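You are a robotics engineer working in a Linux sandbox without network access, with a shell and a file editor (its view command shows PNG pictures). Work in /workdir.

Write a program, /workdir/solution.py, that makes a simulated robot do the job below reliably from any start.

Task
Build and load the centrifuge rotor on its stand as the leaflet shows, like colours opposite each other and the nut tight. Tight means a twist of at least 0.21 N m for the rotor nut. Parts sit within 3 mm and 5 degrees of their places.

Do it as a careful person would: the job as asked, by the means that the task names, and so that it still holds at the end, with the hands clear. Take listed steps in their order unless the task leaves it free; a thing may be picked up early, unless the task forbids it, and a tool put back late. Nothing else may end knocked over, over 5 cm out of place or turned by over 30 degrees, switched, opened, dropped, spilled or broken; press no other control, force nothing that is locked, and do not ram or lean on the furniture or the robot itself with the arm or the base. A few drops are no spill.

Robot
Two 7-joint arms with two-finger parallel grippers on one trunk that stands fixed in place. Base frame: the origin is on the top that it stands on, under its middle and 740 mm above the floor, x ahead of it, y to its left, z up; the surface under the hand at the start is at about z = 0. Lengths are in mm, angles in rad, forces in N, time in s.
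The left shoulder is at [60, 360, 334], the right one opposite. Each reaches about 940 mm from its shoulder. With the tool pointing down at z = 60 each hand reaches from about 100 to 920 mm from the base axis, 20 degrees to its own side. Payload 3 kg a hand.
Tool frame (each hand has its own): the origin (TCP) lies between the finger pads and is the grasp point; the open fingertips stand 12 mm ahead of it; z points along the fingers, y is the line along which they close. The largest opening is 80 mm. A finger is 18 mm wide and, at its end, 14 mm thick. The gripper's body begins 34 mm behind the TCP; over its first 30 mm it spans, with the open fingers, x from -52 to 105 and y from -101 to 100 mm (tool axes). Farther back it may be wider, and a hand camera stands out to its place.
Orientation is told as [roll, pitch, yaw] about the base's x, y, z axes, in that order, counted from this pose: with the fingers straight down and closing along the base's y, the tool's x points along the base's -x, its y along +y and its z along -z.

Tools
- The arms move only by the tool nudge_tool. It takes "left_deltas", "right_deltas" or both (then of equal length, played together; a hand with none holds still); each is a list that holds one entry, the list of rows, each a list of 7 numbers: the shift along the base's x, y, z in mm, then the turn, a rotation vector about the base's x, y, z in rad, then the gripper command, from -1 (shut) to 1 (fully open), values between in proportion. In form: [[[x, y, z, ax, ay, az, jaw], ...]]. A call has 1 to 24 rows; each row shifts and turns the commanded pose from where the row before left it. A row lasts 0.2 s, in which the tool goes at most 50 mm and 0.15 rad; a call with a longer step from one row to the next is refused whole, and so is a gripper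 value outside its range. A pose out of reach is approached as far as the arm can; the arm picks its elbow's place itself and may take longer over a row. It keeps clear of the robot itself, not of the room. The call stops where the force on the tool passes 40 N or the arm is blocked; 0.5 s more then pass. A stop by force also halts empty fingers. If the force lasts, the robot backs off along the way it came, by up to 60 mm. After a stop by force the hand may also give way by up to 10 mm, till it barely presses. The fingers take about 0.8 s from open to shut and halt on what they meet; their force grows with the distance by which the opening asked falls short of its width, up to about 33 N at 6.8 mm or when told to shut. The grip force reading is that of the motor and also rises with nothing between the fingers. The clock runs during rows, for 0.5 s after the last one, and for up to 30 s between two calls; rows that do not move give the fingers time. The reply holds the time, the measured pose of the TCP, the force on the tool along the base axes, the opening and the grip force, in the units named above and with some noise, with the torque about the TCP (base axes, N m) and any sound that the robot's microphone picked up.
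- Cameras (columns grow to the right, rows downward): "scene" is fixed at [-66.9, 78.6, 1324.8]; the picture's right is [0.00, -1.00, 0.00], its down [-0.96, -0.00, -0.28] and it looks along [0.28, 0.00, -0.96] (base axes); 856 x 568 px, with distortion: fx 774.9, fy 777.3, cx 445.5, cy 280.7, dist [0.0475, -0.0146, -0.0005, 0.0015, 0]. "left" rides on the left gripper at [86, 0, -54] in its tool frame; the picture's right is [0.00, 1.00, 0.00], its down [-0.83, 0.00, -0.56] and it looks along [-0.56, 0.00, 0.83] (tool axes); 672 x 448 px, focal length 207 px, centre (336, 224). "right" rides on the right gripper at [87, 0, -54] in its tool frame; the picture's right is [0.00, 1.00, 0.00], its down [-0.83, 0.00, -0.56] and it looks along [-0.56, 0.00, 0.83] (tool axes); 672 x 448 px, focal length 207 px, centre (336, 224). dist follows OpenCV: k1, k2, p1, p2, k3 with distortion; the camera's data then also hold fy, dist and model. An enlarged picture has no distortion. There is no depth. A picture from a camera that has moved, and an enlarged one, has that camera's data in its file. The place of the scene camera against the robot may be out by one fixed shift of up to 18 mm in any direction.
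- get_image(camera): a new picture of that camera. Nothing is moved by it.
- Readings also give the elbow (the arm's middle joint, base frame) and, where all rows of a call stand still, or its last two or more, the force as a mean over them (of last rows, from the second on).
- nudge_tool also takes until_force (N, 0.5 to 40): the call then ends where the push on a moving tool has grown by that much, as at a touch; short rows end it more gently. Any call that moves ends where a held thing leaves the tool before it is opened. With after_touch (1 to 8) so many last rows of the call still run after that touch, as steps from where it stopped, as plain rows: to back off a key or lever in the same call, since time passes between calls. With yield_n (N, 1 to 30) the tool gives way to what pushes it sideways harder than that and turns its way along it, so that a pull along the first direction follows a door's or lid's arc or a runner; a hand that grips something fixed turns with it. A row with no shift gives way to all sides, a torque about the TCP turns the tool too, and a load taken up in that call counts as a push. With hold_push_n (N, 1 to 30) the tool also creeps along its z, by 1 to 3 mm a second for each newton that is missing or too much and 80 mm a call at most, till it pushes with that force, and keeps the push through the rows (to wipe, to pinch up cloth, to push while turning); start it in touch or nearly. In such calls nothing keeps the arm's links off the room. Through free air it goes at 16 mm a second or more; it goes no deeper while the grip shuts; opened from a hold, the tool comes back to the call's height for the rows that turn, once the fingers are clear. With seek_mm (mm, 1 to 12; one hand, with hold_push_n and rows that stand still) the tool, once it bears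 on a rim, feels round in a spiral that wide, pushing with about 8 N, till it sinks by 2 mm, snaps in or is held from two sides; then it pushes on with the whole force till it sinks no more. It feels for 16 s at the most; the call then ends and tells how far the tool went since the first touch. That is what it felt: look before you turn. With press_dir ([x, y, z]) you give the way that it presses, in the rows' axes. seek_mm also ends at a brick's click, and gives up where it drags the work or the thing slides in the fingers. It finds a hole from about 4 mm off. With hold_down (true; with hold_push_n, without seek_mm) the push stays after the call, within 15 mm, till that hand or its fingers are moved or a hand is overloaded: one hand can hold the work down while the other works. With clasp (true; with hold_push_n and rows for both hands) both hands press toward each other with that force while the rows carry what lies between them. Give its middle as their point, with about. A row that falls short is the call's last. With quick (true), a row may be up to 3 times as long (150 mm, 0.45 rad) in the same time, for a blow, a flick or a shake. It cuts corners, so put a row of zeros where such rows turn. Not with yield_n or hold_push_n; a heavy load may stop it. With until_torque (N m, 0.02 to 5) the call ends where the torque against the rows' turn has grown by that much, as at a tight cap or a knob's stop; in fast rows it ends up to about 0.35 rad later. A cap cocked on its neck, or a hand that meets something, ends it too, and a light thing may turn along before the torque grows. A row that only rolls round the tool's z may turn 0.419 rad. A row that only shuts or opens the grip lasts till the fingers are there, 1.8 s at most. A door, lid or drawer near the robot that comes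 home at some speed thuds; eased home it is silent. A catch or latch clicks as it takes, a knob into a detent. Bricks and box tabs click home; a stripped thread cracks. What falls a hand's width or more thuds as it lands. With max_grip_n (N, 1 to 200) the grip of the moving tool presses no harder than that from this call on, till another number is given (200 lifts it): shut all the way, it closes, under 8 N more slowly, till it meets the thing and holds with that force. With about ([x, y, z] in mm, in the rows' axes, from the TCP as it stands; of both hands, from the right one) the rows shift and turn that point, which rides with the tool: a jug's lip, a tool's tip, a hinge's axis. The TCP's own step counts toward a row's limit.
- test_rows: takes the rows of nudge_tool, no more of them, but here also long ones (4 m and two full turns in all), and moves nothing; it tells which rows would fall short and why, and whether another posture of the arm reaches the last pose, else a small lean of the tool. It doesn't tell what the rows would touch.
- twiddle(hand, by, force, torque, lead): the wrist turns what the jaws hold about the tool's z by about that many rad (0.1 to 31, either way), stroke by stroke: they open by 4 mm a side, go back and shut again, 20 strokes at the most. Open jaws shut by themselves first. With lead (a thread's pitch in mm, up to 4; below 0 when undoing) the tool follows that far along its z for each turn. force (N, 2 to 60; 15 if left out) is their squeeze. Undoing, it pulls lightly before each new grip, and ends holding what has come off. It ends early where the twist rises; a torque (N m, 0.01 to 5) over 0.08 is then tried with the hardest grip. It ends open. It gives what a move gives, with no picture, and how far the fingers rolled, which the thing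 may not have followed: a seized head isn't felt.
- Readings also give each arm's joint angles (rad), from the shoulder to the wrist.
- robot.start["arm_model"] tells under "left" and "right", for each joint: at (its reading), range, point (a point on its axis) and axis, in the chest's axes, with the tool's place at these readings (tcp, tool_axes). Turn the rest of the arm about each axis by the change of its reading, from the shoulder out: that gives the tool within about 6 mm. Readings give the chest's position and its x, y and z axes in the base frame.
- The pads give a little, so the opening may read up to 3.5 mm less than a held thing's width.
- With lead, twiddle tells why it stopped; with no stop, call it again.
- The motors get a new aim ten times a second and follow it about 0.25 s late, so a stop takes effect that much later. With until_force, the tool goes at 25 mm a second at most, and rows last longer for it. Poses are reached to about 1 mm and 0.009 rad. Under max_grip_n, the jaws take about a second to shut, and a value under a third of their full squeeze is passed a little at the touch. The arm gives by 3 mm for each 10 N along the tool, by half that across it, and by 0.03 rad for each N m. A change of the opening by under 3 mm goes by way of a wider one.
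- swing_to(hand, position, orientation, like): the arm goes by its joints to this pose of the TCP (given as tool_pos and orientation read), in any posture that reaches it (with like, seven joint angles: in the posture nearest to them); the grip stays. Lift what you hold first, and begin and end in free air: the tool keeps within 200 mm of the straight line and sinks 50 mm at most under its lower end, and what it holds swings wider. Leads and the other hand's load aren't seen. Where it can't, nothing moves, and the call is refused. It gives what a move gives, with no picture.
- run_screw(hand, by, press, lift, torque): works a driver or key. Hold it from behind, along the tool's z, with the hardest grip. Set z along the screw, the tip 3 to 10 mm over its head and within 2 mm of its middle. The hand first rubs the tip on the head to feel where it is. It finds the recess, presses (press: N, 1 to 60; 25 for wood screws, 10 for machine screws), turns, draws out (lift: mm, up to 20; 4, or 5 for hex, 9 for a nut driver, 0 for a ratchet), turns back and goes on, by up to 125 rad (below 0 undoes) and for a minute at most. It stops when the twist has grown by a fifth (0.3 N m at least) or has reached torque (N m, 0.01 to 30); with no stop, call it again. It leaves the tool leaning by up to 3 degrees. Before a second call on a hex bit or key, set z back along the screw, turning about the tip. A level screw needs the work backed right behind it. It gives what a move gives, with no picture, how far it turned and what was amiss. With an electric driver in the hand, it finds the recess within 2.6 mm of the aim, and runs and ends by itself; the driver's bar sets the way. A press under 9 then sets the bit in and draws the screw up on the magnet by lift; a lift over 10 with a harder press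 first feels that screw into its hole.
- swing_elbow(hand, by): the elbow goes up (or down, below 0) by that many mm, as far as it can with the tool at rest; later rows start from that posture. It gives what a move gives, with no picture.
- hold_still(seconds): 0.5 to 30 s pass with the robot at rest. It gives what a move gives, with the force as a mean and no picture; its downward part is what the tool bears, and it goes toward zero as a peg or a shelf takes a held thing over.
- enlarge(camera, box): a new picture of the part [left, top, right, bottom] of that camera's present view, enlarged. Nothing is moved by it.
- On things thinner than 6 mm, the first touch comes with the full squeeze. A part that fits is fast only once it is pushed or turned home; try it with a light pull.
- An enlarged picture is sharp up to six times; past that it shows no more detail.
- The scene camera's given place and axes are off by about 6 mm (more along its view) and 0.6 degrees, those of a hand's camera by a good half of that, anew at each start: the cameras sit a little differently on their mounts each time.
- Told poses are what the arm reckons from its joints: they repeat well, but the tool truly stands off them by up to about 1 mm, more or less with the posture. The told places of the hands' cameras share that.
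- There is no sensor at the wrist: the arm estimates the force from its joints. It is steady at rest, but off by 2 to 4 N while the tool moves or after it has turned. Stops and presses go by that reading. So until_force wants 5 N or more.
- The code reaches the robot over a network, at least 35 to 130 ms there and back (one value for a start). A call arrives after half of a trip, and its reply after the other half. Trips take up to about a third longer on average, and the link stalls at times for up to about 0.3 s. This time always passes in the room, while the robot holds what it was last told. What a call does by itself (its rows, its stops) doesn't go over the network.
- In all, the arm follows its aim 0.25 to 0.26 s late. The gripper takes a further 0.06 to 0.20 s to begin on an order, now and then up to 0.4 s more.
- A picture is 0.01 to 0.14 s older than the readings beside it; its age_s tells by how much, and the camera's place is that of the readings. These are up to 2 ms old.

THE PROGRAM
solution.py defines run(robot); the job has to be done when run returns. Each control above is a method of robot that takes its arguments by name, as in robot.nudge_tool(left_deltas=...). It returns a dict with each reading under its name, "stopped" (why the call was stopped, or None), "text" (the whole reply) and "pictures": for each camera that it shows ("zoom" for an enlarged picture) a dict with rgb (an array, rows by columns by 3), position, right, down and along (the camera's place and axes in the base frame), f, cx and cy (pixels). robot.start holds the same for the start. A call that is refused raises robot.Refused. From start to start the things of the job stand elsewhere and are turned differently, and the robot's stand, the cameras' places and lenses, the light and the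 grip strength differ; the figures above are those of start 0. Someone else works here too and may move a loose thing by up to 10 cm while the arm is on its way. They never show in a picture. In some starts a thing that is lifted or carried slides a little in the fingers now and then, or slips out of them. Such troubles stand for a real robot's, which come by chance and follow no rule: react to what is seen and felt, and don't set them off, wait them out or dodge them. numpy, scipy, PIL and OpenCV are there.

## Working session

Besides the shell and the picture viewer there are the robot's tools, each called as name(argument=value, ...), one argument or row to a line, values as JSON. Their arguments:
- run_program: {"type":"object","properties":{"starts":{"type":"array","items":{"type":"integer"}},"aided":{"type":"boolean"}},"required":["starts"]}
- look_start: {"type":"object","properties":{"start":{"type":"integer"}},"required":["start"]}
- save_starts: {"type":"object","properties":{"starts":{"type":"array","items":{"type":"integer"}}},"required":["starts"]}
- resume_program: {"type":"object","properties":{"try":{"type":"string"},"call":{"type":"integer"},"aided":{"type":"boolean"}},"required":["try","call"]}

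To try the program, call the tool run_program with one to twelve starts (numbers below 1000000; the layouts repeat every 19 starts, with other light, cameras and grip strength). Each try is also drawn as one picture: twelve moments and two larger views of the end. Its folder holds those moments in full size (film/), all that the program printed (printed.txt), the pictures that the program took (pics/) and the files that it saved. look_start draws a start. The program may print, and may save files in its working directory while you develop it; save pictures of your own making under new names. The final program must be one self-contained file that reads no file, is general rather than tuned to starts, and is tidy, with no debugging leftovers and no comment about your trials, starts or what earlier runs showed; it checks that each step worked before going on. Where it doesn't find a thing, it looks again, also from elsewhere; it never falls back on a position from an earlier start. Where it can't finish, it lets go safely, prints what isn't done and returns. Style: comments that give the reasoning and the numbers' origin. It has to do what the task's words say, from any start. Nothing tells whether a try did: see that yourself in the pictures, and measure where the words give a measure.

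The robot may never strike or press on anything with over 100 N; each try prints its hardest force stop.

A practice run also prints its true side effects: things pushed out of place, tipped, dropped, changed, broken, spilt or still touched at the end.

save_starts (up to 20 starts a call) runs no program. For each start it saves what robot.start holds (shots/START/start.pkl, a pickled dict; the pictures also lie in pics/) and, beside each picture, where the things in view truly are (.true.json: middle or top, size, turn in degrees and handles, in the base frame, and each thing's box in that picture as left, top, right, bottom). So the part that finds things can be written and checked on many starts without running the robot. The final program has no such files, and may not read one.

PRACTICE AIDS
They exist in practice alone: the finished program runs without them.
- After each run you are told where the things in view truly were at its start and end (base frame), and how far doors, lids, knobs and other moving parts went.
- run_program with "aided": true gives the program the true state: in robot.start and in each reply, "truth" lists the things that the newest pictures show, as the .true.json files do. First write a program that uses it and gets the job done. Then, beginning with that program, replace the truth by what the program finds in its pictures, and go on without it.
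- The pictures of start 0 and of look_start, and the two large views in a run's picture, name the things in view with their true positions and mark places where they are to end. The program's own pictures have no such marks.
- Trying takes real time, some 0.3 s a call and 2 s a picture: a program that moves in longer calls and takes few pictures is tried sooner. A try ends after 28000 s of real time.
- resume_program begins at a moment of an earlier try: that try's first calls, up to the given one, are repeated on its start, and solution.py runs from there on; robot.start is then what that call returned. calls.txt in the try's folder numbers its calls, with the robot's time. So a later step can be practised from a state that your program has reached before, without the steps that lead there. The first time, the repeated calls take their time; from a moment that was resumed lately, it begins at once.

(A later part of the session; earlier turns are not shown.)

```bash
cd /workdir && ls && cat build.sh && wc -l src/*.py && cat src/10_head.py src/20_shapes.py
```

```text
__pycache__
build.sh
data
dev
mont.py
pics
res.sh
runs
shots
solution.py
src
start0
v
#!/bin/sh
cd /workdir; if [ "$1" = final ]; then cat src/*.py > solution.py; else cat src/*.py dev/90_debug.py $2 > solution.py; fi; python3 -m py_compile solution.py
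   78 src/10_head.py
  197 src/20_shapes.py
  183 src/30_vision.py
  103 src/40_bench.py
  185 src/45_survey.py
  280 src/50_arm.py
  161 src/60_plan.py
  586 src/70_job.py
 1773 total
"""Build and load the centrifuge rotor in the leaflet's order.

The leaflet: yoke on the spindle's square, washer, nut, four buckets, two red adapters opposite
each other, two green adapters, and the two capped tubes in the red adapters.

The hand cameras survey the bench and are calibrated on the rotor stand. Every part is then found
by fitting its drawn outline to enlarged pictures: before it is gripped, in the fingers above its
seat, and again once it is let go. Lengths are in mm, angles in rad, forces in N, all in the base
frame unless a comment says otherwise.
"""
import collections
import contextlib
import copy
import functools
import itertools

import cv2
import numpy as np
from scipy import ndimage
from scipy.optimize import least_squares, linprog
from scipy.spatial.transform import Rotation

X, Y, UP = np.eye(3)
YAWS = np.radians(np.arange(0, 360, 15))


class Setback(Exception):
    """A step went wrong in a way that a new look and another try may mend."""


def turn(vector):
    """Rotation matrix of a rotation vector (or of a stack of them)."""
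    vector = np.asarray(vector, float)
    return Rotation.from_rotvec(vector.reshape(-1, 3)).as_matrix().reshape(*vector.shape, 3)


def turn_between(old, new):
    """Rotation vector that takes the axes `old` to the axes `new`."""
    change = new @ np.swapaxes(old, -1, -2)
    return Rotation.from_matrix(change.reshape(-1, 3, 3)).as_rotvec().reshape(change.shape[:-1])


def apply(matrix, vector):
    return (matrix @ vector[..., None])[..., 0]


def length(v):
    return np.linalg.norm(v, axis=-1)


def unit(v):
    return v / np.maximum(length(v), 1e-9)[..., None]


def bearing(v):
    return np.arctan2(v[..., 1], v[..., 0])


def wrap(angle, period=2 * np.pi):
    return (angle + period / 2) % period - period / 2


def lean(axis):
    """Angle between a direction and straight up."""
    return np.arccos(np.clip(axis[..., 2], -1, 1))


def batched(function, stack, size):
    """A function's values for a tall stack, taken a few at a time to spare memory."""
    return np.concatenate([function(stack[first:first + size]) for first in range(0, len(stack), size)])


def tool_axes(yaw, pitch=0.0):
    """Axes of a tool that points down, pitched about its closing line and then turned by yaw."""
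    yaw, pitch = np.asarray(yaw, float)[..., None], np.asarray(pitch, float)[..., None]
    return turn(yaw * UP) @ turn(pitch * Y) @ np.diag([-1.0, 1.0, -1.0])


# ------------------------------------------------------------------------------------------------
# Shapes: what the parts look like from a given eye, and how much room they take
# ------------------------------------------------------------------------------------------------

def segment(a, b, pitch):
    """Points and tangents along a straight edge."""
    a, b = np.array(a, float), np.array(b, float)
    count = max(2, int(length(b - a) / pitch))
    return a + np.outer((np.arange(count) + 0.5) / count, b - a), np.tile(unit(b - a), (count, 1))


def rod(a, b, radius, spacing):
    """Balls (x, y, z, radius) strung from a to b."""
    a, b = np.array(a, float), np.array(b, float)
    centres = np.linspace(a, b, int(np.ceil(length(b - a) / spacing)) + 1)
    return np.column_stack([centres, np.full(len(centres), radius)])


class Lathe:
    """A turned solid. profile runs (radius, z) up the outside; `drawn` numbers the corners that show as circles."""
    hollow = False

    def __init__(self, profile, drawn, at=(0, 0)):
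        self.profile, self.drawn, self.at = np.array(profile, float), drawn, np.array([*at, 0.0])
        # The section as a bitmap of 1/8 mm cells, shaved by 1/4 mm so that no face hides its own edge.
        self.low = self.profile[:, 1].min() - 1
        cells = np.round((self.profile - [0, self.low]) * 8).astype(np.int32)
        section = cv2.fillPoly(np.zeros(cells.max(0)[::-1] + 8, np.uint8), [cells], 1)
        self.section = cv2.erode(section, np.ones((5, 5), np.uint8)) > 0

    def holds(self, points):
        p = points - self.at
        column = np.minimum((np.hypot(p[..., 0], p[..., 1]) * 8).astype(int), self.section.shape[1] - 1)
        row = np.clip(((p[..., 2] - self.low) * 8).astype(int), 0, self.section.shape[0] - 1)
        return self.section[row, column]

    def edges(self, eye, pitch):
        for radius, z in self.profile[list(self.drawn)]:
            angle = np.linspace(0, 2 * np.pi, max(32, int(2 * np.pi * radius / pitch)), endpoint=False)
            out = np.column_stack([np.cos(angle), np.sin(angle), 0 * angle])
            yield self.at + radius * out + z * UP, np.cross(UP, out)
        # A rising stretch of the profile shows the two lines where the sight grazes it.
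        eye = eye - self.at
        for (r0, z0), (r1, z1) in zip(self.profile, self.profile[1:]):
            if z1 - z0 > 4:
                cosine = (r0 + (r1 - r0) * (eye[2] - z0) / (z1 - z0)) / length(eye[:2])
                for angle in bearing(eye) + np.arccos(cosine) * np.array([1, -1]) if abs(cosine) < 1 else ():
                    out = np.array([np.cos(angle), np.sin(angle), 0])
                    yield segment(self.at + r0 * out + z0 * UP, self.at + r1 * out + z1 * UP, pitch)


class Block:
    """A box, or with `hollow` a square hole. Its top edges are drawn, with `sides` the upright ones too."""

    def __init__(self, low, high, hollow=False, sides=False):
        self.low, self.high, self.hollow, self.sides = np.array(low, float), np.array(high, float), hollow, sides

    def holds(self, points):
        shave = -0.25 if self.hollow else 0.25
        return np.all((points > self.low + shave) & (points < self.high - shave), -1)

    def edges(self, eye, pitch):
        (x0, y0, z0), (x1, y1, z1) = self.low, self.high
        corners = [(x0, y0), (x1, y0), (x1, y1), (x0, y1)]
        for a, b in zip(corners, corners[1:] + corners[:1]):
            yield segment((*a, z1), (*b, z1), pitch)
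            if self.sides:
                yield segment((*a, z0), (*b, z0), pitch)
                yield segment((*a, z0), (*a, z1), pitch)


class Kind:
    """A kind of part, drawn upright with its foot at the origin.

    radius is that of the round at its top, where it is gripped, and hold the TCP's height in that
    grip. hull lists cylinders (x, y, radius, z0, z1) that cover it. levels are the heights at which
    the survey looks for its colour, and rest is how far over the bench its foot is while loose.
    A square one fits in four turns only. crisp is the share of its outline that is as drawn.
    One that can topple has a slope: that of its axis when it lies on its shank and its top round.
    """

    def __init__(self, name, colour, solids, height, radius, hold=None, hull=None, levels=None,
                 rest=0, square=False, reach=None, crisp=1.0, slope=None):
        self.name, self.colour, self.solids = name, colour, solids
        self.height, self.radius, self.hold = height, radius, hold
        self.hull, self.levels = hull or [(0, 0, radius, 0, height)], levels or [height]
        self.rest, self.square, self.reach = rest, square, reach or radius
        self.crisp, self.slope = crisp, slope


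def cup(name, colour, height, radius, shank, foot, bore):
    """Buckets and adapters: a shank with a chamfered foot under a flange 12 mm high."""
    profile = [(0, 0), (shank - foot, 0), (shank, foot), (shank, height - 11.7), (radius, height - 11.7),
               (radius, height), (bore + 1.5, height), (bore, height - 1.5), (bore, 2), (0, 2)]
    return Kind(name, colour, [Lathe(profile, (2, 4, 5, 7))], height, radius, height + 2,
                [(0, 0, shank, 0, height), (0, 0, radius, height - 12, height)], [6, height / 2, height],
                slope=(radius - shank) / (height - 11.7 - foot))


# All sizes are measured in enlarged pictures of the kit from several sides. Each hold leaves the
# fingertips just above the face that the part comes to rest on.
RINGS = 63 * np.array([X, Y, -X, -Y])
STAND = Kind("stand", "teal",
             [Block((-70, -70, 0), (70, 70, 12)), Block((-7, -7, 100), (7, 7, 119), sides=True),
              Lathe([(0, 11), (22, 11), (22, 23), (14, 30), (14, 100), (0, 100)], (2, 4)),
              Lathe([(0, 119), (4, 119), (4, 144.5), (3, 146), (0, 146)], (3,))], 146, 4, None,
             [(0, 0, 22, 0, 30), (0, 0, 14, 0, 100), (0, 0, 10, 0, 122), (0, 0, 4, 0, 146)], [11],
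             square=True, reach=100)
YOKE = Kind("yoke", "grey",
            [Block((-41, -11, 0), (41, 11, 10)), Block((-11, -41, 0), (11, 41, 10)),
             Lathe([(0, 0), (18.8, 0), (18.8, 28), (0, 28)], (2,))]
            + [Lathe([(18.5, 0), (25, 0), (25, 10), (20, 10), (18.5, 8.5)], (2, 4), ring[:2]) for ring in RINGS]
            + [Block((-7.15, -7.15, 0), (7.15, 7.15, 28), hollow=True)], 28, 19, 25,
            [(0, 0, 19, 0, 28)]
            + [(*(share * ring[:2]), r, 0, 10) for ring in RINGS for share, r in ((0.5, 14), (1, 25))],
            [10], square=True, reach=88)
WASHER = Kind("washer", "gold", [Lathe([(4.5, 0), (16.83, 0), (16.83, 8), (4.5, 8)], (1, 2, 3))], 8, 17, 13.5)
NUT = Kind("nut", "black", [Lathe([(4.3, 0), (11, 0), (11, 4.7), (14.8, 4.7), (14.8, 16), (4.3, 16)], (3, 4, 5))],
           16, 15, 16, crisp=0.65)  # the knurl's flutes aren't drawn
BUCKET = cup("bucket", "black", 85, 22.35, 17.4, 4.2, 14.45)
RED = cup("red adapter", "red", 46, 17.4, 14, 1.8, 9.1)
GREEN = cup("green adapter", "green", 46, 17.4, 14, 1.8, 6.1)
TUBE = Kind("tube", "purple",
            [Lathe([(0, 0), (2.7, 0), (8, 22), (8.2, 108.5), (10.85, 108.5), (10.85, 119.5), (0, 119.5)], (1, 4, 5))],
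            120, 11, 116, [(0, 0, 8.5, 0, 120), (0, 0, 11, 108, 120)], [115],
            rest=4, slope=0.03, crisp=0.8)  # the clear body hardly shows


def screen(*blocks):
    """A kind of thing that matters only in what it hides."""
    return Kind("screen", None, blocks, 0, 0)


class Part:
    """A thing of some kind at a pose; position is the middle of its foot."""

    def __init__(self, kind, position, axes=np.eye(3)):
        self.kind, self.position, self.axes = kind, np.array(position, float), np.array(axes, float)

    def at(self, points):
        return self.position + np.asarray(points, float) @ self.axes.T

    @property
    def top(self):
        return self.at(self.kind.height * UP)

    @property
    def yaw(self):
        return bearing(self.axes[:, 0])

    @property
    def lying(self):
        return lean(self.axes[:, 2]) > 1

    def moved(self, twist, pivot):
        rotation = turn(twist[3:])
        return Part(self.kind, pivot + rotation @ (self.position - pivot) + twist[:3], rotation @ self.axes)

    def holds(self, points):
        p = (points - self.position) @ self.axes
        inside = np.zeros(p.shape[:-1], bool)
        for solid in self.kind.solids:
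            inside = inside & ~solid.holds(p) if solid.hollow else inside | solid.holds(p)
        return inside

    def corners(self):
        """Points round the part, to frame a picture of it."""
        reach = self.kind.reach
        return self.at([(reach * np.cos(a), reach * np.sin(a), 0) for a in np.arange(8) * np.pi / 4]
                       + [(self.kind.radius * np.cos(a), self.kind.radius * np.sin(a), self.kind.height)
                          for a in np.arange(8) * np.pi / 4])

    def balls(self):
        """Balls that cover the part, near enough for a check of the way: along each cylinder, or across a flat one."""
        strings = []
        for x, y, r, z0, z1 in self.kind.hull:
            if z1 - z0 > r:
                strings.append(rod(self.at((x, y, z0 + r / 2)), self.at((x, y, z1 - r / 2)), r, r))
            else:
                middle, spokes = np.array([x, y, (z0 + z1) / 2]), (r - 4) * np.array([X, Y, unit(X + Y), unit(X - Y)])
                strings += [rod(self.at(middle + s), self.at(middle - s), (z1 - z0) / 2 + 1, r) for s in spokes]
        return np.vstack(strings)

    def outline(self, view, others=(), pitch=1.5):
        """Points and tangents, in the part's own axes, of the edges that show in a view."""
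        eye = (view.eye - self.position) @ self.axes
        edges = [edge for solid in self.kind.solids for edge in solid.edges(eye, pitch)]
        points, tangents = (np.vstack(column) for column in zip(*edges))
        world = self.at(points)
        steps = np.concatenate([np.arange(0.4, 6, 0.8), np.arange(6, 180, 2.5)])
        sight = world[:, None] + unit(view.eye - world)[:, None] * steps[:, None]
        shown = view.shows(view.project(world))
        for part in (self, *others):
            shown[shown] = ~part.holds(sight[shown]).any(1)
        return points[shown], tangents[shown]
```

```bash
cd /workdir && cat src/70_job.py
```

```text
# ------------------------------------------------------------------------------------------------
# The job
# ------------------------------------------------------------------------------------------------

HOVER = 45.0      # the hand looks at a part from this far above its grip
FINGER_GAP = 8.0  # open fingers stand this far off a part
LEAD = 1.25       # the spindle's thread is M8
STROKE = 3.0      # the wrist's turn on the nut; under half a turn, as a glide goes back the short way round
ROLL_SPARE = 0.4  # kept from the wrist's stop, near which the other joints take over and pull the tool aside
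TIGHT = 0.4       # N m: about twice the 0.21 asked for, and far under the 1.4 that turn the stand on the bench
PROOFS = (0.3, 0.27, 0.24)  # N m: the nut is tight if it bears one of these in a slow pull
LIKE = 0.35       # a fit with less likeness is not believed: true ones have 0.5 to 0.9, false ones under 0.25
ROUGH = 14.0      # the cost of a rough grip: more than that of any proper one with room to spare
TRIES = 8         # at each step

# The left hand's lookouts (x, y, yaw), 300 mm up; the right one's mirror them. The camera looks
# along the tool's -x, so yaw 0 shows the far side of the bench and a half turn the near side.
LOOKOUTS = [(420, 30, 0), (450, 330, 0), (450, 330, -3.1), (340, 60, -3.1), (235, 110, -3.1)]

# The tool's leans at a grip. Past 26 degrees one way or 48 the other, the gripper meets the bench.
PITCHES = np.radians([0, 13, -13, 26, -26, 37, -37, 48, -48])
SKEWS = np.radians([0, 20, -20, 40, -40])  # at more, a lying bucket doesn't fit between the open fingers


class Step:
    """A line of the leaflet: a part of some kind goes onto a host.

    seat is the place of the part's foot in the host's axes, and entry how far it slides down to get there.
    """

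    def __init__(self, kind, host, seat, entry):
        self.kind, self.host, self.seat, self.entry = kind, host, seat, entry
        self.part = Part(kind, host.at(seat), host.axes)  # the part as it will sit
        self.tries = 0  # how often a part has been brought over the seat

    def met_by(self, part):
        """Whether a part, as it was seen, is down in the seat and in its middle.

        The plays of yoke, bucket and adapter can add up to 4 mm, which no further try may take out.
        """
        miss = part.top - self.part.top
        return abs(miss[2]) < 2.5 and length(miss[:2]) < 2 + self.tries


def leaflet(stand):
    """The steps in order. Buckets hang by their flanges. Adapters are sleeves: a tube stands on its bucket's floor."""
    yoke = Step(YOKE, stand, 100 * UP, 46)
    buckets = [Step(BUCKET, yoke.part, ring - 63 * UP, 73) for ring in RINGS]
    reds = [Step(RED, bucket.part, 51 * UP, 34) for bucket in buckets[1::2]]
    greens = [Step(GREEN, bucket.part, 51 * UP, 34) for bucket in buckets[::2]]
    tubes = [Step(TUBE, red.part, -45 * UP, 91) for red in reds]
    return [yoke, Step(WASHER, yoke.part, 28 * UP, 18), Step(NUT, yoke.part, 36 * UP, 10),
            *buckets, *reds, *greens, *tubes]


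def spin(part, angle):
    """The freedom to turn about the upright, for the parts on which it shows."""
    return turns(angle * UP) if part.kind.square or part.lying else []


def opening_for(kind, aside=0.0):
    """The opening that clears a part which is `aside` mm off the middle between the fingers."""
    return np.minimum(2 * (kind.radius + FINGER_GAP + np.abs(aside)), 80)


def hand_room(bench, opening, positions, axes, without, rise):
    """Least distance of the opened hand from other things, at each pose and on the way straight up."""
    gaps = []
    for height in np.arange(0, rise + 1, 12):
        body = carried(GRIPPER, positions + height * UP, axes), GRIPPER[:, 3]
        fingers = carried(finger_balls(opening), positions + height * UP, axes), FINGERS[:, 3]
        gaps += [bench.gap(*body), bench.gap(*fingers, without, table=False),
                 bench.foot_gap(*body), bench.foot_gap(*fingers)]
    return np.min(gaps, 0)


def on_bench(part):
    return part.lying or part.position[2] < 2


Grip = collections.namedtuple("Grip", "position axes opening aside skew rough cost")


def grips(part):
    """The ways to grip a part, as a Grip of stacks.

    A proper grip is on the round at the top, best with upright fingers; washer and nut go on with
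    no others. In a corner these two can be gripped from `aside`: one finger sweeps them out.
    A part that lies in a tight spot can be seized `along` its shank, or a short one by its ends, if need
    be at a `skew` that the pads take out as they shut. Such a `rough` grip serves to get it into the open.
    """
    kind, axis, flat = part.kind, part.axes[:, 2], part.kind in (WASHER, NUT)
    if part.lying:
        seizes = [(0, 0.5), (np.pi / 2, 0.5)] if kind.height < 60 else [(0, 0.25), (0, 0.5), (0, 0.7)]
        styles = [(0, 0, 0, 0)] + [(0, across + skew, skew, along) for across, along in seizes for skew in SKEWS]
        yaws = bearing(axis) + np.array([0, np.pi])
    else:
        styles = [(side * (36 - kind.radius), 0, 0, 0) for side in ((0, 1, -1) if flat and on_bench(part) else (0,))]
        yaws = YAWS
    yaw, pitch, aside, twist, skew, along = np.transpose(
        [(yaw, pitch, *style) for yaw, pitch, style in itertools.product(yaws, PITCHES, styles)])
    axes, rough = tool_axes(yaw + twist, pitch), along > 0
    slant = np.arccos(np.clip(-axes[:, :, 2] @ axis, -1, 1))

    def corner(angle):  # how far a leaning finger, 18 mm wide, reaches past the TCP
        return FINGERTIP * np.cos(angle) + 9 * np.abs(np.sin(angle))

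    height = np.where(rough, along * kind.height, kind.hold - FINGERTIP + corner(slant))
    position = part.at(np.outer(height, UP)) + aside[:, None] * axes[:, :, 1]
    position[:, 2] = np.maximum(position[:, 2], corner(pitch) + 1.5)
    hanging = axes[:, :, 0] @ axis < -0.55  # with the part upright the camera would hang below it
    proper = np.where(slant < 1.6, (slant > 0.1) * (5 if flat else 1.5) + 4 * slant + 3 * hanging, np.inf)
    proper += 50 * np.abs(axes[:, :, 1] @ axis)  # a tipped part is gripped on its level sides, lest the pads turn it
    awkward = 4 * np.abs(skew) + 2 * np.abs(pitch) + 5 * np.abs(along - 0.5)
    cost = np.where(rough, ROUGH + awkward, proper + 6 * (aside != 0))
    return Grip(position, axes, opening_for(kind, aside + 14 * np.sin(twist)), aside, skew, rough, cost)


def grip_number(part, number):
    return Grip(*(stack[number] for stack in grips(part)))


def lift(part):
    """How far a part goes straight up: one that stands in the tubes' stand or in a seat has to clear it."""
    return HOVER if on_bench(part) else 75.0


class Job:
    def __init__(self, robot):
        self.robot, self.rng, self.bench = robot, np.random.default_rng(0), Bench(robot.start)
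        self.hands = left, right = Hand(robot, "left"), Hand(robot, "right")
        left.other, right.other = right, left
        self.steps = leaflet(Part(STAND, np.zeros(3)))  # those still to do; laid out once the stand is found
        self.rounds = 0     # of looking around
        self.busy = left    # the hand last sent somewhere
        self.aim = left.position, left.axes  # the pose that it was sent to
        self.failed = []    # such poses at setbacks
        self.source = None  # the part last gripped, as it stood
        self.rough = False  # whether that grip was a rough one
        self.doubted = []   # places where a part seemed to have turned up

    # ---- getting about

    def go(self, hand, q):
        """Take one arm to a posture, with the other out of its way."""
        self.busy, self.aim, other = hand, hand.chain.pose(q), hand.other
        parked = other.chain.parked(self.aim[0])
        if np.abs(other.q - parked)[slice(None) if parked[0] else [1, 3, 5]].max() > 0.1:  # far off, any twist will do
            if length((hand.position - other.chain.shoulder)[:2]) < 260:  # a twisting shoulder sweeps its housing round
                travel(hand, hand.chain.parked(hand.position), self.bench, self.rng)
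            travel(other, parked, self.bench, self.rng)
        travel(hand, q, self.bench, self.rng)

    def reach(self, hand, position, axes):
        """Go to a pose above the work, to look from there. Tells whether there was room for that."""
        room = hand_room(self.bench, hand.width, position[None], axes[None], [], 0)
        way = choose([hand], position[None, None], axes[None], worry(room, 5, 10), self.bench, self.rng)
        if way:
            self.go(hand, way.postures[0])
            hand.rest()
        return way is not None

    def shyness(self, positions, axes):
        """A cost for poses like those in which something went wrong, so that the next try differs."""
        return sum(10.0 * (length(positions - place) < 120) * (length(turn_between(tool, axes)) < 0.3)
                   for place, tool in self.failed)

    # ---- looking

    def look_around(self):
        """Wide pictures from all lookouts. Later rounds shift them, to see behind what hid a part."""
        views, again = [], self.rounds > 0
        self.rounds += 1
        for hand in self.hands:
            for x, y, yaw in LOOKOUTS:
                shift = self.rng.uniform(-1, 1, 3) * again
                if self.reach(hand, np.array([x + 15 * shift[0], hand.chain.side * y + 50 * shift[1], 300]),
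                              tool_axes(hand.chain.side * (yaw + 0.2 * (shift[2] + abs(shift[2]))))):
                    views.append((hand, hand.wide()))
        if self.bench.stand is None:
            merit, stand = max(spot(STAND, [view for _, view in views]), key=lambda pair: pair[0], default=(0, None))
            if merit < 0.7:
                raise Setback("the rotor stand is not to be seen")
            self.bench.boxes[0][2][2] = 130  # only the spindle is higher than a tube
            stands = [self.calibrate(hand, stand) for hand in self.hands[::-1]]
            yaw = wrap(stands[0].yaw + wrap(stands[1].yaw - stands[0].yaw, np.pi / 2) / 2, np.pi / 2)
            self.lay_out(Part(STAND, np.mean([s.position for s in stands], 0), turn(yaw * UP)))
            for hand, view in views:
                view.remount(hand.mount)
        else:
            self.follow_rotor()
        wanted = {kind: sum(step.kind is kind for step in self.steps)
                  for kind in (YOKE, BUCKET, TUBE, RED, GREEN, WASHER, NUT)}
        survey([view for _, view in views], self.bench, wanted)

    def lay_out(self, stand):
        """Set all seats, filled or not, on the stand as it is."""
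        steps, done = leaflet(stand), len(self.bench.fitted)
        steps[done].tries = self.steps[0].tries
        self.bench.stand, self.bench.fitted, self.steps = stand, [step.part for step in steps[:done]], steps[done:]

    def follow_rotor(self):
        """The stand is loose on the bench and the yoke has 4 degrees of play: if they shift, the seats go along."""
        base, hand = (self.bench.fitted or [self.bench.stand])[0], self.busy
        if self.reach(hand, self.bench.stand.top + 50 * UP, tool_axes(-2.0 * hand.chain.side)):
            seen = self.examine(hand, base, shifts(12 * X, 12 * Y) + turns(0.15 * UP), margin=12)
            if seen and length(seen.at(RINGS) - base.at(RINGS)).max() > 1.5:  # less may be the picture's error
                self.lay_out(Part(STAND, seen.position * (1, 1, 0), seen.axes))

    def calibrate(self, hand, stand):
        """Find the camera's error on its mount, together with the stand's place, which is returned.

        Turning the hand over the spindle swings the camera's error round while the stand stays put.
        """
        marks, unknown, side = [], np.zeros(9), hand.chain.side

        def placed(values):
            return stand.moved(np.array([*values[6:8], 0, 0, 0, values[8]]), stand.position)

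        def misses(values):
            """Springs hold the mount, 4 times as stiff as its stated error asks, since a view's marks err together."""
            for mark in marks:
                mark.view.remount(values[:6])
            return np.concatenate([4 * values[:6] / [4, 4, 4, 0.005, 0.005, 0.005],
                                   *(mark.misses(placed(values), 3) for mark in marks)])

        for offset, yaw in (((0, 0, 250), -2.9), ((0, 0, 178), -2.9), ((0, 0, 178), -1.7),
                            ((0, 0, 178), -0.5), ((0, 0, 178), 0.7), ((30, 70 * side, 220), 0)):
            if not self.reach(hand, placed(unknown).position + offset, tool_axes(side * yaw)):
                continue
            view = hand.zoom(placed(unknown).at([*itertools.product((70, -70), (70, -70), [0]), 146 * UP]), 12)
            seen, like = fit(placed(unknown), view, shifts(9 * X, 9 * Y, 7 * UP), fine=turns(*0.03 * np.eye(3)))
            if like > LIKE:
                marks.append(Marks(view, seen, seen.outline(view), 2))
                unknown = least_squares(misses, unknown, x_scale=[1, 1, 1, 0.005, 0.005, 0.005, 1, 1, 0.01]).x
                hand.mount = unknown[:6]
        if len(marks) < 4:
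            raise Setback(f"the {hand.name} camera could not be calibrated")
        return placed(unknown)

    def examine(self, hand, part, freedoms, fine=(), margin=8):
        """A part as a close picture shows it, or None if it isn't there."""
        others = [hand.fingers(), *self.bench.screens(part)]
        if hand.held and hand.held.kind is not part.kind:
            others.append(hand.load())
        seen, like = fit(part, hand.zoom(part.corners(), margin), freedoms, others, fine=fine)
        return seen if like > LIKE else None

    def sightings(self, hand, step):
        """What is in a seat or just above it (None for nothing), as seen from one side after another."""
        raised = step.part.moved(np.array([0, 0, 3, 0, 0, 0]), step.part.top)
        for yaw in (-0.4, -2.0, -3.1):
            if self.reach(hand, step.part.top + 70 * UP, tool_axes(hand.chain.side * yaw)):
                yield self.examine(hand, raised, shifts(3 * X, 3 * Y, 8 * UP), spin(raised, 0.03))

    # ---- picking

    def plan_pick(self, part, bench):
        """The best way to grip and lift a part, or None."""
        grip, draw = grips(part), bench.off_feet(part)
        room = np.min([hand_room(bench, grip.opening, grip.position + share * draw, grip.axes, [part], lift(part))
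                       for share in ((0, 0.5, 1) if draw.any() else (0,))], 0)
        extra = grip.cost + 4 * worry(room, 0, 22) + 8 * worry(room, 0, 6) + self.shyness(grip.position, grip.axes)
        stations = grip.position[:, None] + [HOVER * UP, np.zeros(3), draw + lift(part) * UP]
        return choose(self.hands, stations, grip.axes, extra, bench, self.rng)

    def grip(self, part, way):
        """Go to a part, see exactly where it is and shut the fingers on it."""
        hand, kind = way.hand, part.kind
        self.go(hand, way.postures[0])
        hand.jaws(grip_number(part, way.number).opening)
        news = [p for p in strangers(hand.wide(), self.bench, part.position)
< truncated lines 274-305 >
...t is to be seen where a hand can get at it")

    # ---- placing

    def plan_put(self, hand, place, yaws, rise, without, axes=np.eye(3)):
        """The best way to a place for the held part, from `rise` above it, among these turns of it; or None."""
        positions, tools = hand.pose_for(place, turn(np.outer(yaws, UP)) @ axes)
        extra = 4 * worry(hand_room(self.bench, opening_for(hand.held.kind), positions, tools, without, rise), 2, 15)
        extra += self.shyness(positions, tools)
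        return choose([hand], np.stack([positions + rise * UP, positions], 1), tools, extra, self.bench, self.rng)

    def check_grip(self, hand, trusted):
        """Measure how the held part sits: it may have slid down between the pads, or swung about their line.

        One picture tells depth only to 2 mm or so, which is worse than a trusted grip is known
        beforehand. So a mere slide is the reading of choice, unless a free fit is much more alike.
        """
        hand.rest()
        y, load = hand.axes[:, 1], hand.load()
        others, sunk = [hand.fingers(), *self.bench.screens(load)], Part(load.kind, load.position - 2 * UP, load.axes)
        for play in (1, 3):
            view = hand.zoom(load.corners(), 8 * play)
            slid, slid_like = fit(sunk, view, shifts(3.5 * UP), others, fine=shifts(y) + spin(load, 0.03))
            freedoms = shifts(3 * play * np.cross(y, UP), y, 5 * play * UP) + turns(0.1 * play * y)
            free, free_like = fit(load, view, freedoms, others, fine=spin(load, 0.03))
            if trusted and slid_like > max(LIKE, free_like - 0.2):
                return hand.take(slid)
            if free_like > LIKE:
                return hand.take(free)
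        hand.unsure = True
        raise Setback(f"the {load.kind.name} is not in the fingers as it was")

    def lower(self, hand, height, pace):
        """Slide the held part down till the tool is at this height. Tells whether it got there.

        An edge that catches is tried once more, slowly, before the hand feels round for the hole.
        """
        for attempt in range(3):
            if attempt == 2:
                self.seek(hand)
            hand.glide(hand.position + (height - 1 - hand.position[2]) * UP, step=1.5 if attempt else pace,
                       until_force=10)
            if hand.position[2] < height + 2:
                return True
        return False

    def perch(self, hand, height):
        """Set the nut over the spindle's pointed end, which it meets with the tool at this height."""
        hand.glide(hand.position + (height - 2.5 - hand.position[2]) * UP, step=2, until_force=8)
        if hand.position[2] > height - 1:
            self.seek(hand)
        return hand.position[2] <= height - 1

    def seek(self, hand):
        hand.rows(np.zeros((2, 6)), hold_push_n=10, seek_mm=3, press_dir=[0, 0, -1])

    def insert(self, hand, step):
        """Bring the held part into its seat, the nut onto the first turn of its thread.

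        Returns False, with nothing moved, if this grip doesn't allow that.
        """
        kind, host = step.kind, step.host
        yaws = host.yaw + YAWS[::6 if kind.square else 1]
        if kind is NUT:  # the wrist needs room for a whole stroke, to have the nut on before the jaws first open
            seeds = hand.chain.plain(*hand.pose_for(step.part.position, turn(np.outer(yaws, UP))))
            yaws = yaws[hand.chain.roll_left(seeds) > STROKE + ROLL_SPARE]
        way = self.plan_put(hand, step.part.position, yaws, step.entry + 18, [host])
        if way is None or self.rough or kind in (WASHER, NUT) and lean(-hand.held.axes[:, 2]) > 0.05:
            return False
        step.tries += 1
        self.go(hand, way.postures[0])
        for attempt in range(3):
            self.check_grip(hand, trusted=attempt == 0 and lean(self.source.axes[:, 2]) < 0.02)
            seen = self.examine(hand, host, shifts(4 * X, 4 * Y), shifts(1.5 * UP) + spin(host, 0.03))
            if seen is None and lean(-hand.axes[:, 2]) < 1:  # a level gripper may hide the host from its camera
                raise Setback(f"the {host.kind.name} is not in its place")
            if seen is None or kind is TUBE:  # a tube finds the bore, and so pulls adapter and bucket to the middle
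                seen = host
            position, tool = hand.pose_for(seen.at(step.seat), turn((yaws[way.number] + seen.yaw - host.yaw) * UP))
            for height in step.entry + np.array([10, 6, 3] if kind in (YOKE, WASHER, NUT) else [10, 4]):
                hand.move(position + height * UP, tool)  # each stage makes up for what the last one missed
            if kind is NUT:
                arrived = self.perch(hand, position[2] + step.entry)
            else:
                arrived = self.lower(hand, position[2], 2.5 if step.entry < 20 else 5)
            if arrived:
                return True
            hand.move(hand.position + (position[2] + step.entry + 18 - hand.position[2]) * UP, step=8)
        raise Setback(f"the {kind.name} does not go in")

    def stroke(self, hand, angle, torque, **options):
        """Grip the nut, turn it down its thread and open again.

        Returns how far the fingers turned, and whether they stopped because the twist grew by `torque`.
        """
        hand.shut_on(NUT)
        angle, before = min(angle, hand.chain.roll_left(hand.q) - ROLL_SPARE), hand.axes
        row = np.array([0, 0, -LEAD / (2 * np.pi), 0, 0, -1]) * angle / 24
        stopped = hand.rows([row] * 24, until_torque=torque, **options)["stopped"]
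        hand.jaws(opening_for(NUT))
        return length(turn_between(before, hand.axes)), "torque" in (stopped or "")

    def tighten(self, hand, seated):
        """Run the nut down and pull it tight. The hand comes holding it on the thread, and ends open.

        The twist is reckoned from the joints and may drift by TIGHT while a free nut turns, and a weak
        grip slips on a tight one before that. So a nut that looks to be within 1 mm of the washer, which
        may be 2 in truth, is turned on for 3 mm of thread, unless three strokes running stop at once.
        """
        nut, hand.held = hand.load(), None
        owed, balks = 3 / LEAD * 2 * np.pi, 0
        yaw = bearing(hand.axes[:, 1]) - np.pi / 2
        wound_back = tool_axes(yaw + STROKE + ROLL_SPARE - hand.chain.roll_left(hand.q))
        for _ in range(60):  # the 8 mm of thread and those 3 take 19 whole strokes, or twice as many cut short
            height = nut.position[2] - seated.position[2]
            push = {"hold_push_n": 5} if height > 6 else {}  # helps the first turn to take
            turned, felt = self.stroke(hand, STROKE, TIGHT, **push)
            seen = self.examine(hand, nut, shifts(2 * X, 2 * Y, 3 * UP))
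            if seen is None:
                raise Setback("the nut is not on its thread")
            nut = Part(NUT, [*seated.position[:2], seen.position[2]])
            hand.move(nut.at(NUT.hold * UP), wound_back)
            if height < 1:
                owed -= turned
                balks = balks + 1 if felt and turned < 0.45 else 0  # pads and late stop give this much on a tight nut
            if owed <= 0 or balks == 3:
                break
        else:
            raise Setback("the nut does not run down")
        if not any(self.stroke(hand, 0.8, torque)[1] for torque in PROOFS):
            raise Setback("the nut does not come tight")

    def let_go(self, hand, kind):
        hand.held = None
        hand.jaws(opening_for(kind))
        hand.move(hand.position + 30 * UP, step=12)

    def roomy_places(self, reach):
        """Up to three points on the bench that both hands reach with ease, with this much room around."""
        ground = grid((230, -330), (450, 330))[::3, ::3]
        room = self.bench.gap(ground[..., None, :] + np.outer([10, 50, 90], UP), np.zeros(3), table=False)
        merit = np.where(room > reach + 15, np.minimum(room, 120) - 0.1 * np.abs(ground[..., 1]), -1)
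        return [point for _, _, point in peaks(merit[None], ground, 0, 80, 3)]

    def put_down(self, hand):
        """Stand the held part on a roomy piece of the bench, or from a rough grip lay it ready for a proper one.

        Failing that it goes back as it was, and so does a tube, which can't stand by itself.
        """
        kind, source = hand.held.kind, self.source
        if self.rough:
            middle = source.at(kind.height / 2 * UP) * (1, 1, 0)
            laid = (source.moved(np.append(point - middle, yaw * UP), middle)
                    for point in self.roomy_places(kind.height / 2) for yaw in YAWS[::4])
            places = (part for part in laid if (pick := self.plan_pick(part, self.bench)) and pick.cost < ROUGH)
        else:
            places = [Part(kind, point) for point in self.roomy_places(kind.reach) if kind is not TUBE]
        for place in itertools.chain(places, [source]):
            yaws = np.zeros(1) if place.lying else YAWS
            way = self.plan_put(hand, place.position, yaws, lift(place) + HOVER * hand.unsure, [], place.axes)
            if way:
                break
        else:
            raise Setback(f"there is nowhere to put the {kind.name}")
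        self.go(hand, way.postures[0])
        if not place.lying:
            with contextlib.suppress(Setback):  # the touch makes up for a height that could not be measured
                self.check_grip(hand, trusted=False)
        if hand.held:
            place = Part(kind, place.position, turn(yaws[way.number] * UP) @ place.axes)
            position, tool = hand.pose_for(place.position, place.axes)
            hand.move(position + (lift(place) - 10) * UP, tool, step=10)
            hand.glide(position - 2 * UP, tool, step=4, until_force=6)
            self.bench.loose.append(place)
            self.let_go(hand, kind)

    # ---- the steps

    def make_room(self):
        """Move aside each part that the growing rotor would bar the hands from, before it does."""
        for part in list(self.bench.loose):
            if part.kind in (BUCKET, RED, GREEN) and length((part.position - self.bench.stand.position)[:2]) < 200:
                later = copy.copy(self.bench)
                turn_of = max(i for i, step in enumerate(self.steps) if step.kind is part.kind)
                later.fitted = self.bench.fitted + [step.part for step in self.steps[:turn_of]]
                later.loose = [p for p in later.loose if any(step.kind is p.kind for step in self.steps[turn_of:])]
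                then = self.plan_pick(part, later)
                if then is None or then.cost > 6:  # a steep grip in a tight spot
                    now = self.plan_pick(part, self.bench)
                    if now and (then is None or now.cost < then.cost - 2):
                        self.put_down(self.pick([part]))

    def fit_in(self, step):
        """Fetch the nearest part for a step and bring it to its seat, if need be with new grips. Returns the hand."""
        parts = sorted(self.bench.of(step.kind), key=lambda p: length(p.position - step.part.position))
        for _ in range(3):  # at the worst: into the open, onto its foot, into the seat
            hand = self.pick(parts)
            if self.insert(hand, step):
                return hand
            self.failed.append(self.aim)
            self.put_down(hand)
            parts = self.bench.of(step.kind)[-1:]
        raise Setback("no grip will do for the seat")

    def do(self, step):
        seated, left = step.part, None
        if step.tries:  # an earlier try may have left its part in the seat, or caught just above it
            hand = self.hands[int(seated.position[1] < 0)]
            seen = [part for part in self.sightings(hand, step) if part]
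            left = next((a for a, b in itertools.combinations(seen, 2) if length(a.top - b.top) < 2.5), None)
        if left and step.kind is NUT:
            way = self.plan_pick(left, self.bench)
            if way is None:
                raise Setback("the nut is out of reach")
            self.grip(left, way)
            hand = way.hand
        elif left and step.met_by(left):
            return
        else:
            self.bench.loose += [left] if left else []
            hand = self.fit_in(step)
        if step.kind is NUT:
            self.tighten(hand, seated)
        self.let_go(hand, step.kind)
        seen = self.examine(hand, seated, shifts(3 * X, 3 * Y, 6 * UP), spin(seated, 0.03))
        if not any(part and step.met_by(part) for part in itertools.chain([seen], self.sightings(hand, step))):
            raise Setback(f"the {step.kind.name} is not in its seat")

    def free_hands(self):
        """Get clear of whatever the hands are at, and put down what they hold."""
        for hand in self.hands:
            if hand.held is None and hand.opening == 0:
                hand.jaws(max(hand.width + 2 * FINGER_GAP, 40))
            if hand.position[2] < 200:
                hand.glide(hand.position + (95 if hand.held else 60) * UP, step=10, until_force=15)
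        for hand in self.hands:
            if hand.held:
                self.put_down(hand)

    def work(self, surveyed=False):
        """Take the steps in order. After a setback the hands are freed and the bench is surveyed anew."""
        tries = 0
        while self.steps and tries < TRIES:
            try:
                if not surveyed:
                    self.free_hands()
                    self.look_around()
                    self.make_room()
                    surveyed = True
                self.do(self.steps[0])
                self.bench.fitted.append(self.steps.pop(0).part)
                tries = 0
                if self.bench.fitted[-1].kind is NUT:
                    self.follow_rotor()
            except (Setback, self.robot.Refused) as trouble:
                print(f"Setback at the {self.steps[0].kind.name}: {trouble}.")
                self.bench.mishaps.append(self.busy.position)
                self.failed.append(self.aim)
                tries, surveyed = tries + 1, False

    def withdraw(self):
        """End with empty hands, high over the bench."""
        for _ in range(3):
            try:
                self.free_hands()
                for hand in (self.busy, self.busy.other):
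                    travel(hand, hand.chain.parked(hand.position), self.bench, self.rng)
                return
            except (Setback, self.robot.Refused) as trouble:
                print(f"Setback in drawing back: {trouble}.")


def run(robot):
    job = Job(robot)
    for hand in job.hands:  # up from the start, clear of the leaflet's top edge at 270 mm
        hand.glide(hand.position + max(330 - hand.position[2], 5) * UP, step=40)
    job.work()
    job.withdraw()
    if job.steps:
        print("Not done: " + ", ".join(step.kind.name for step in job.steps) + ".")
    else:
        print("The rotor is built and loaded, and its nut is tight.")
```

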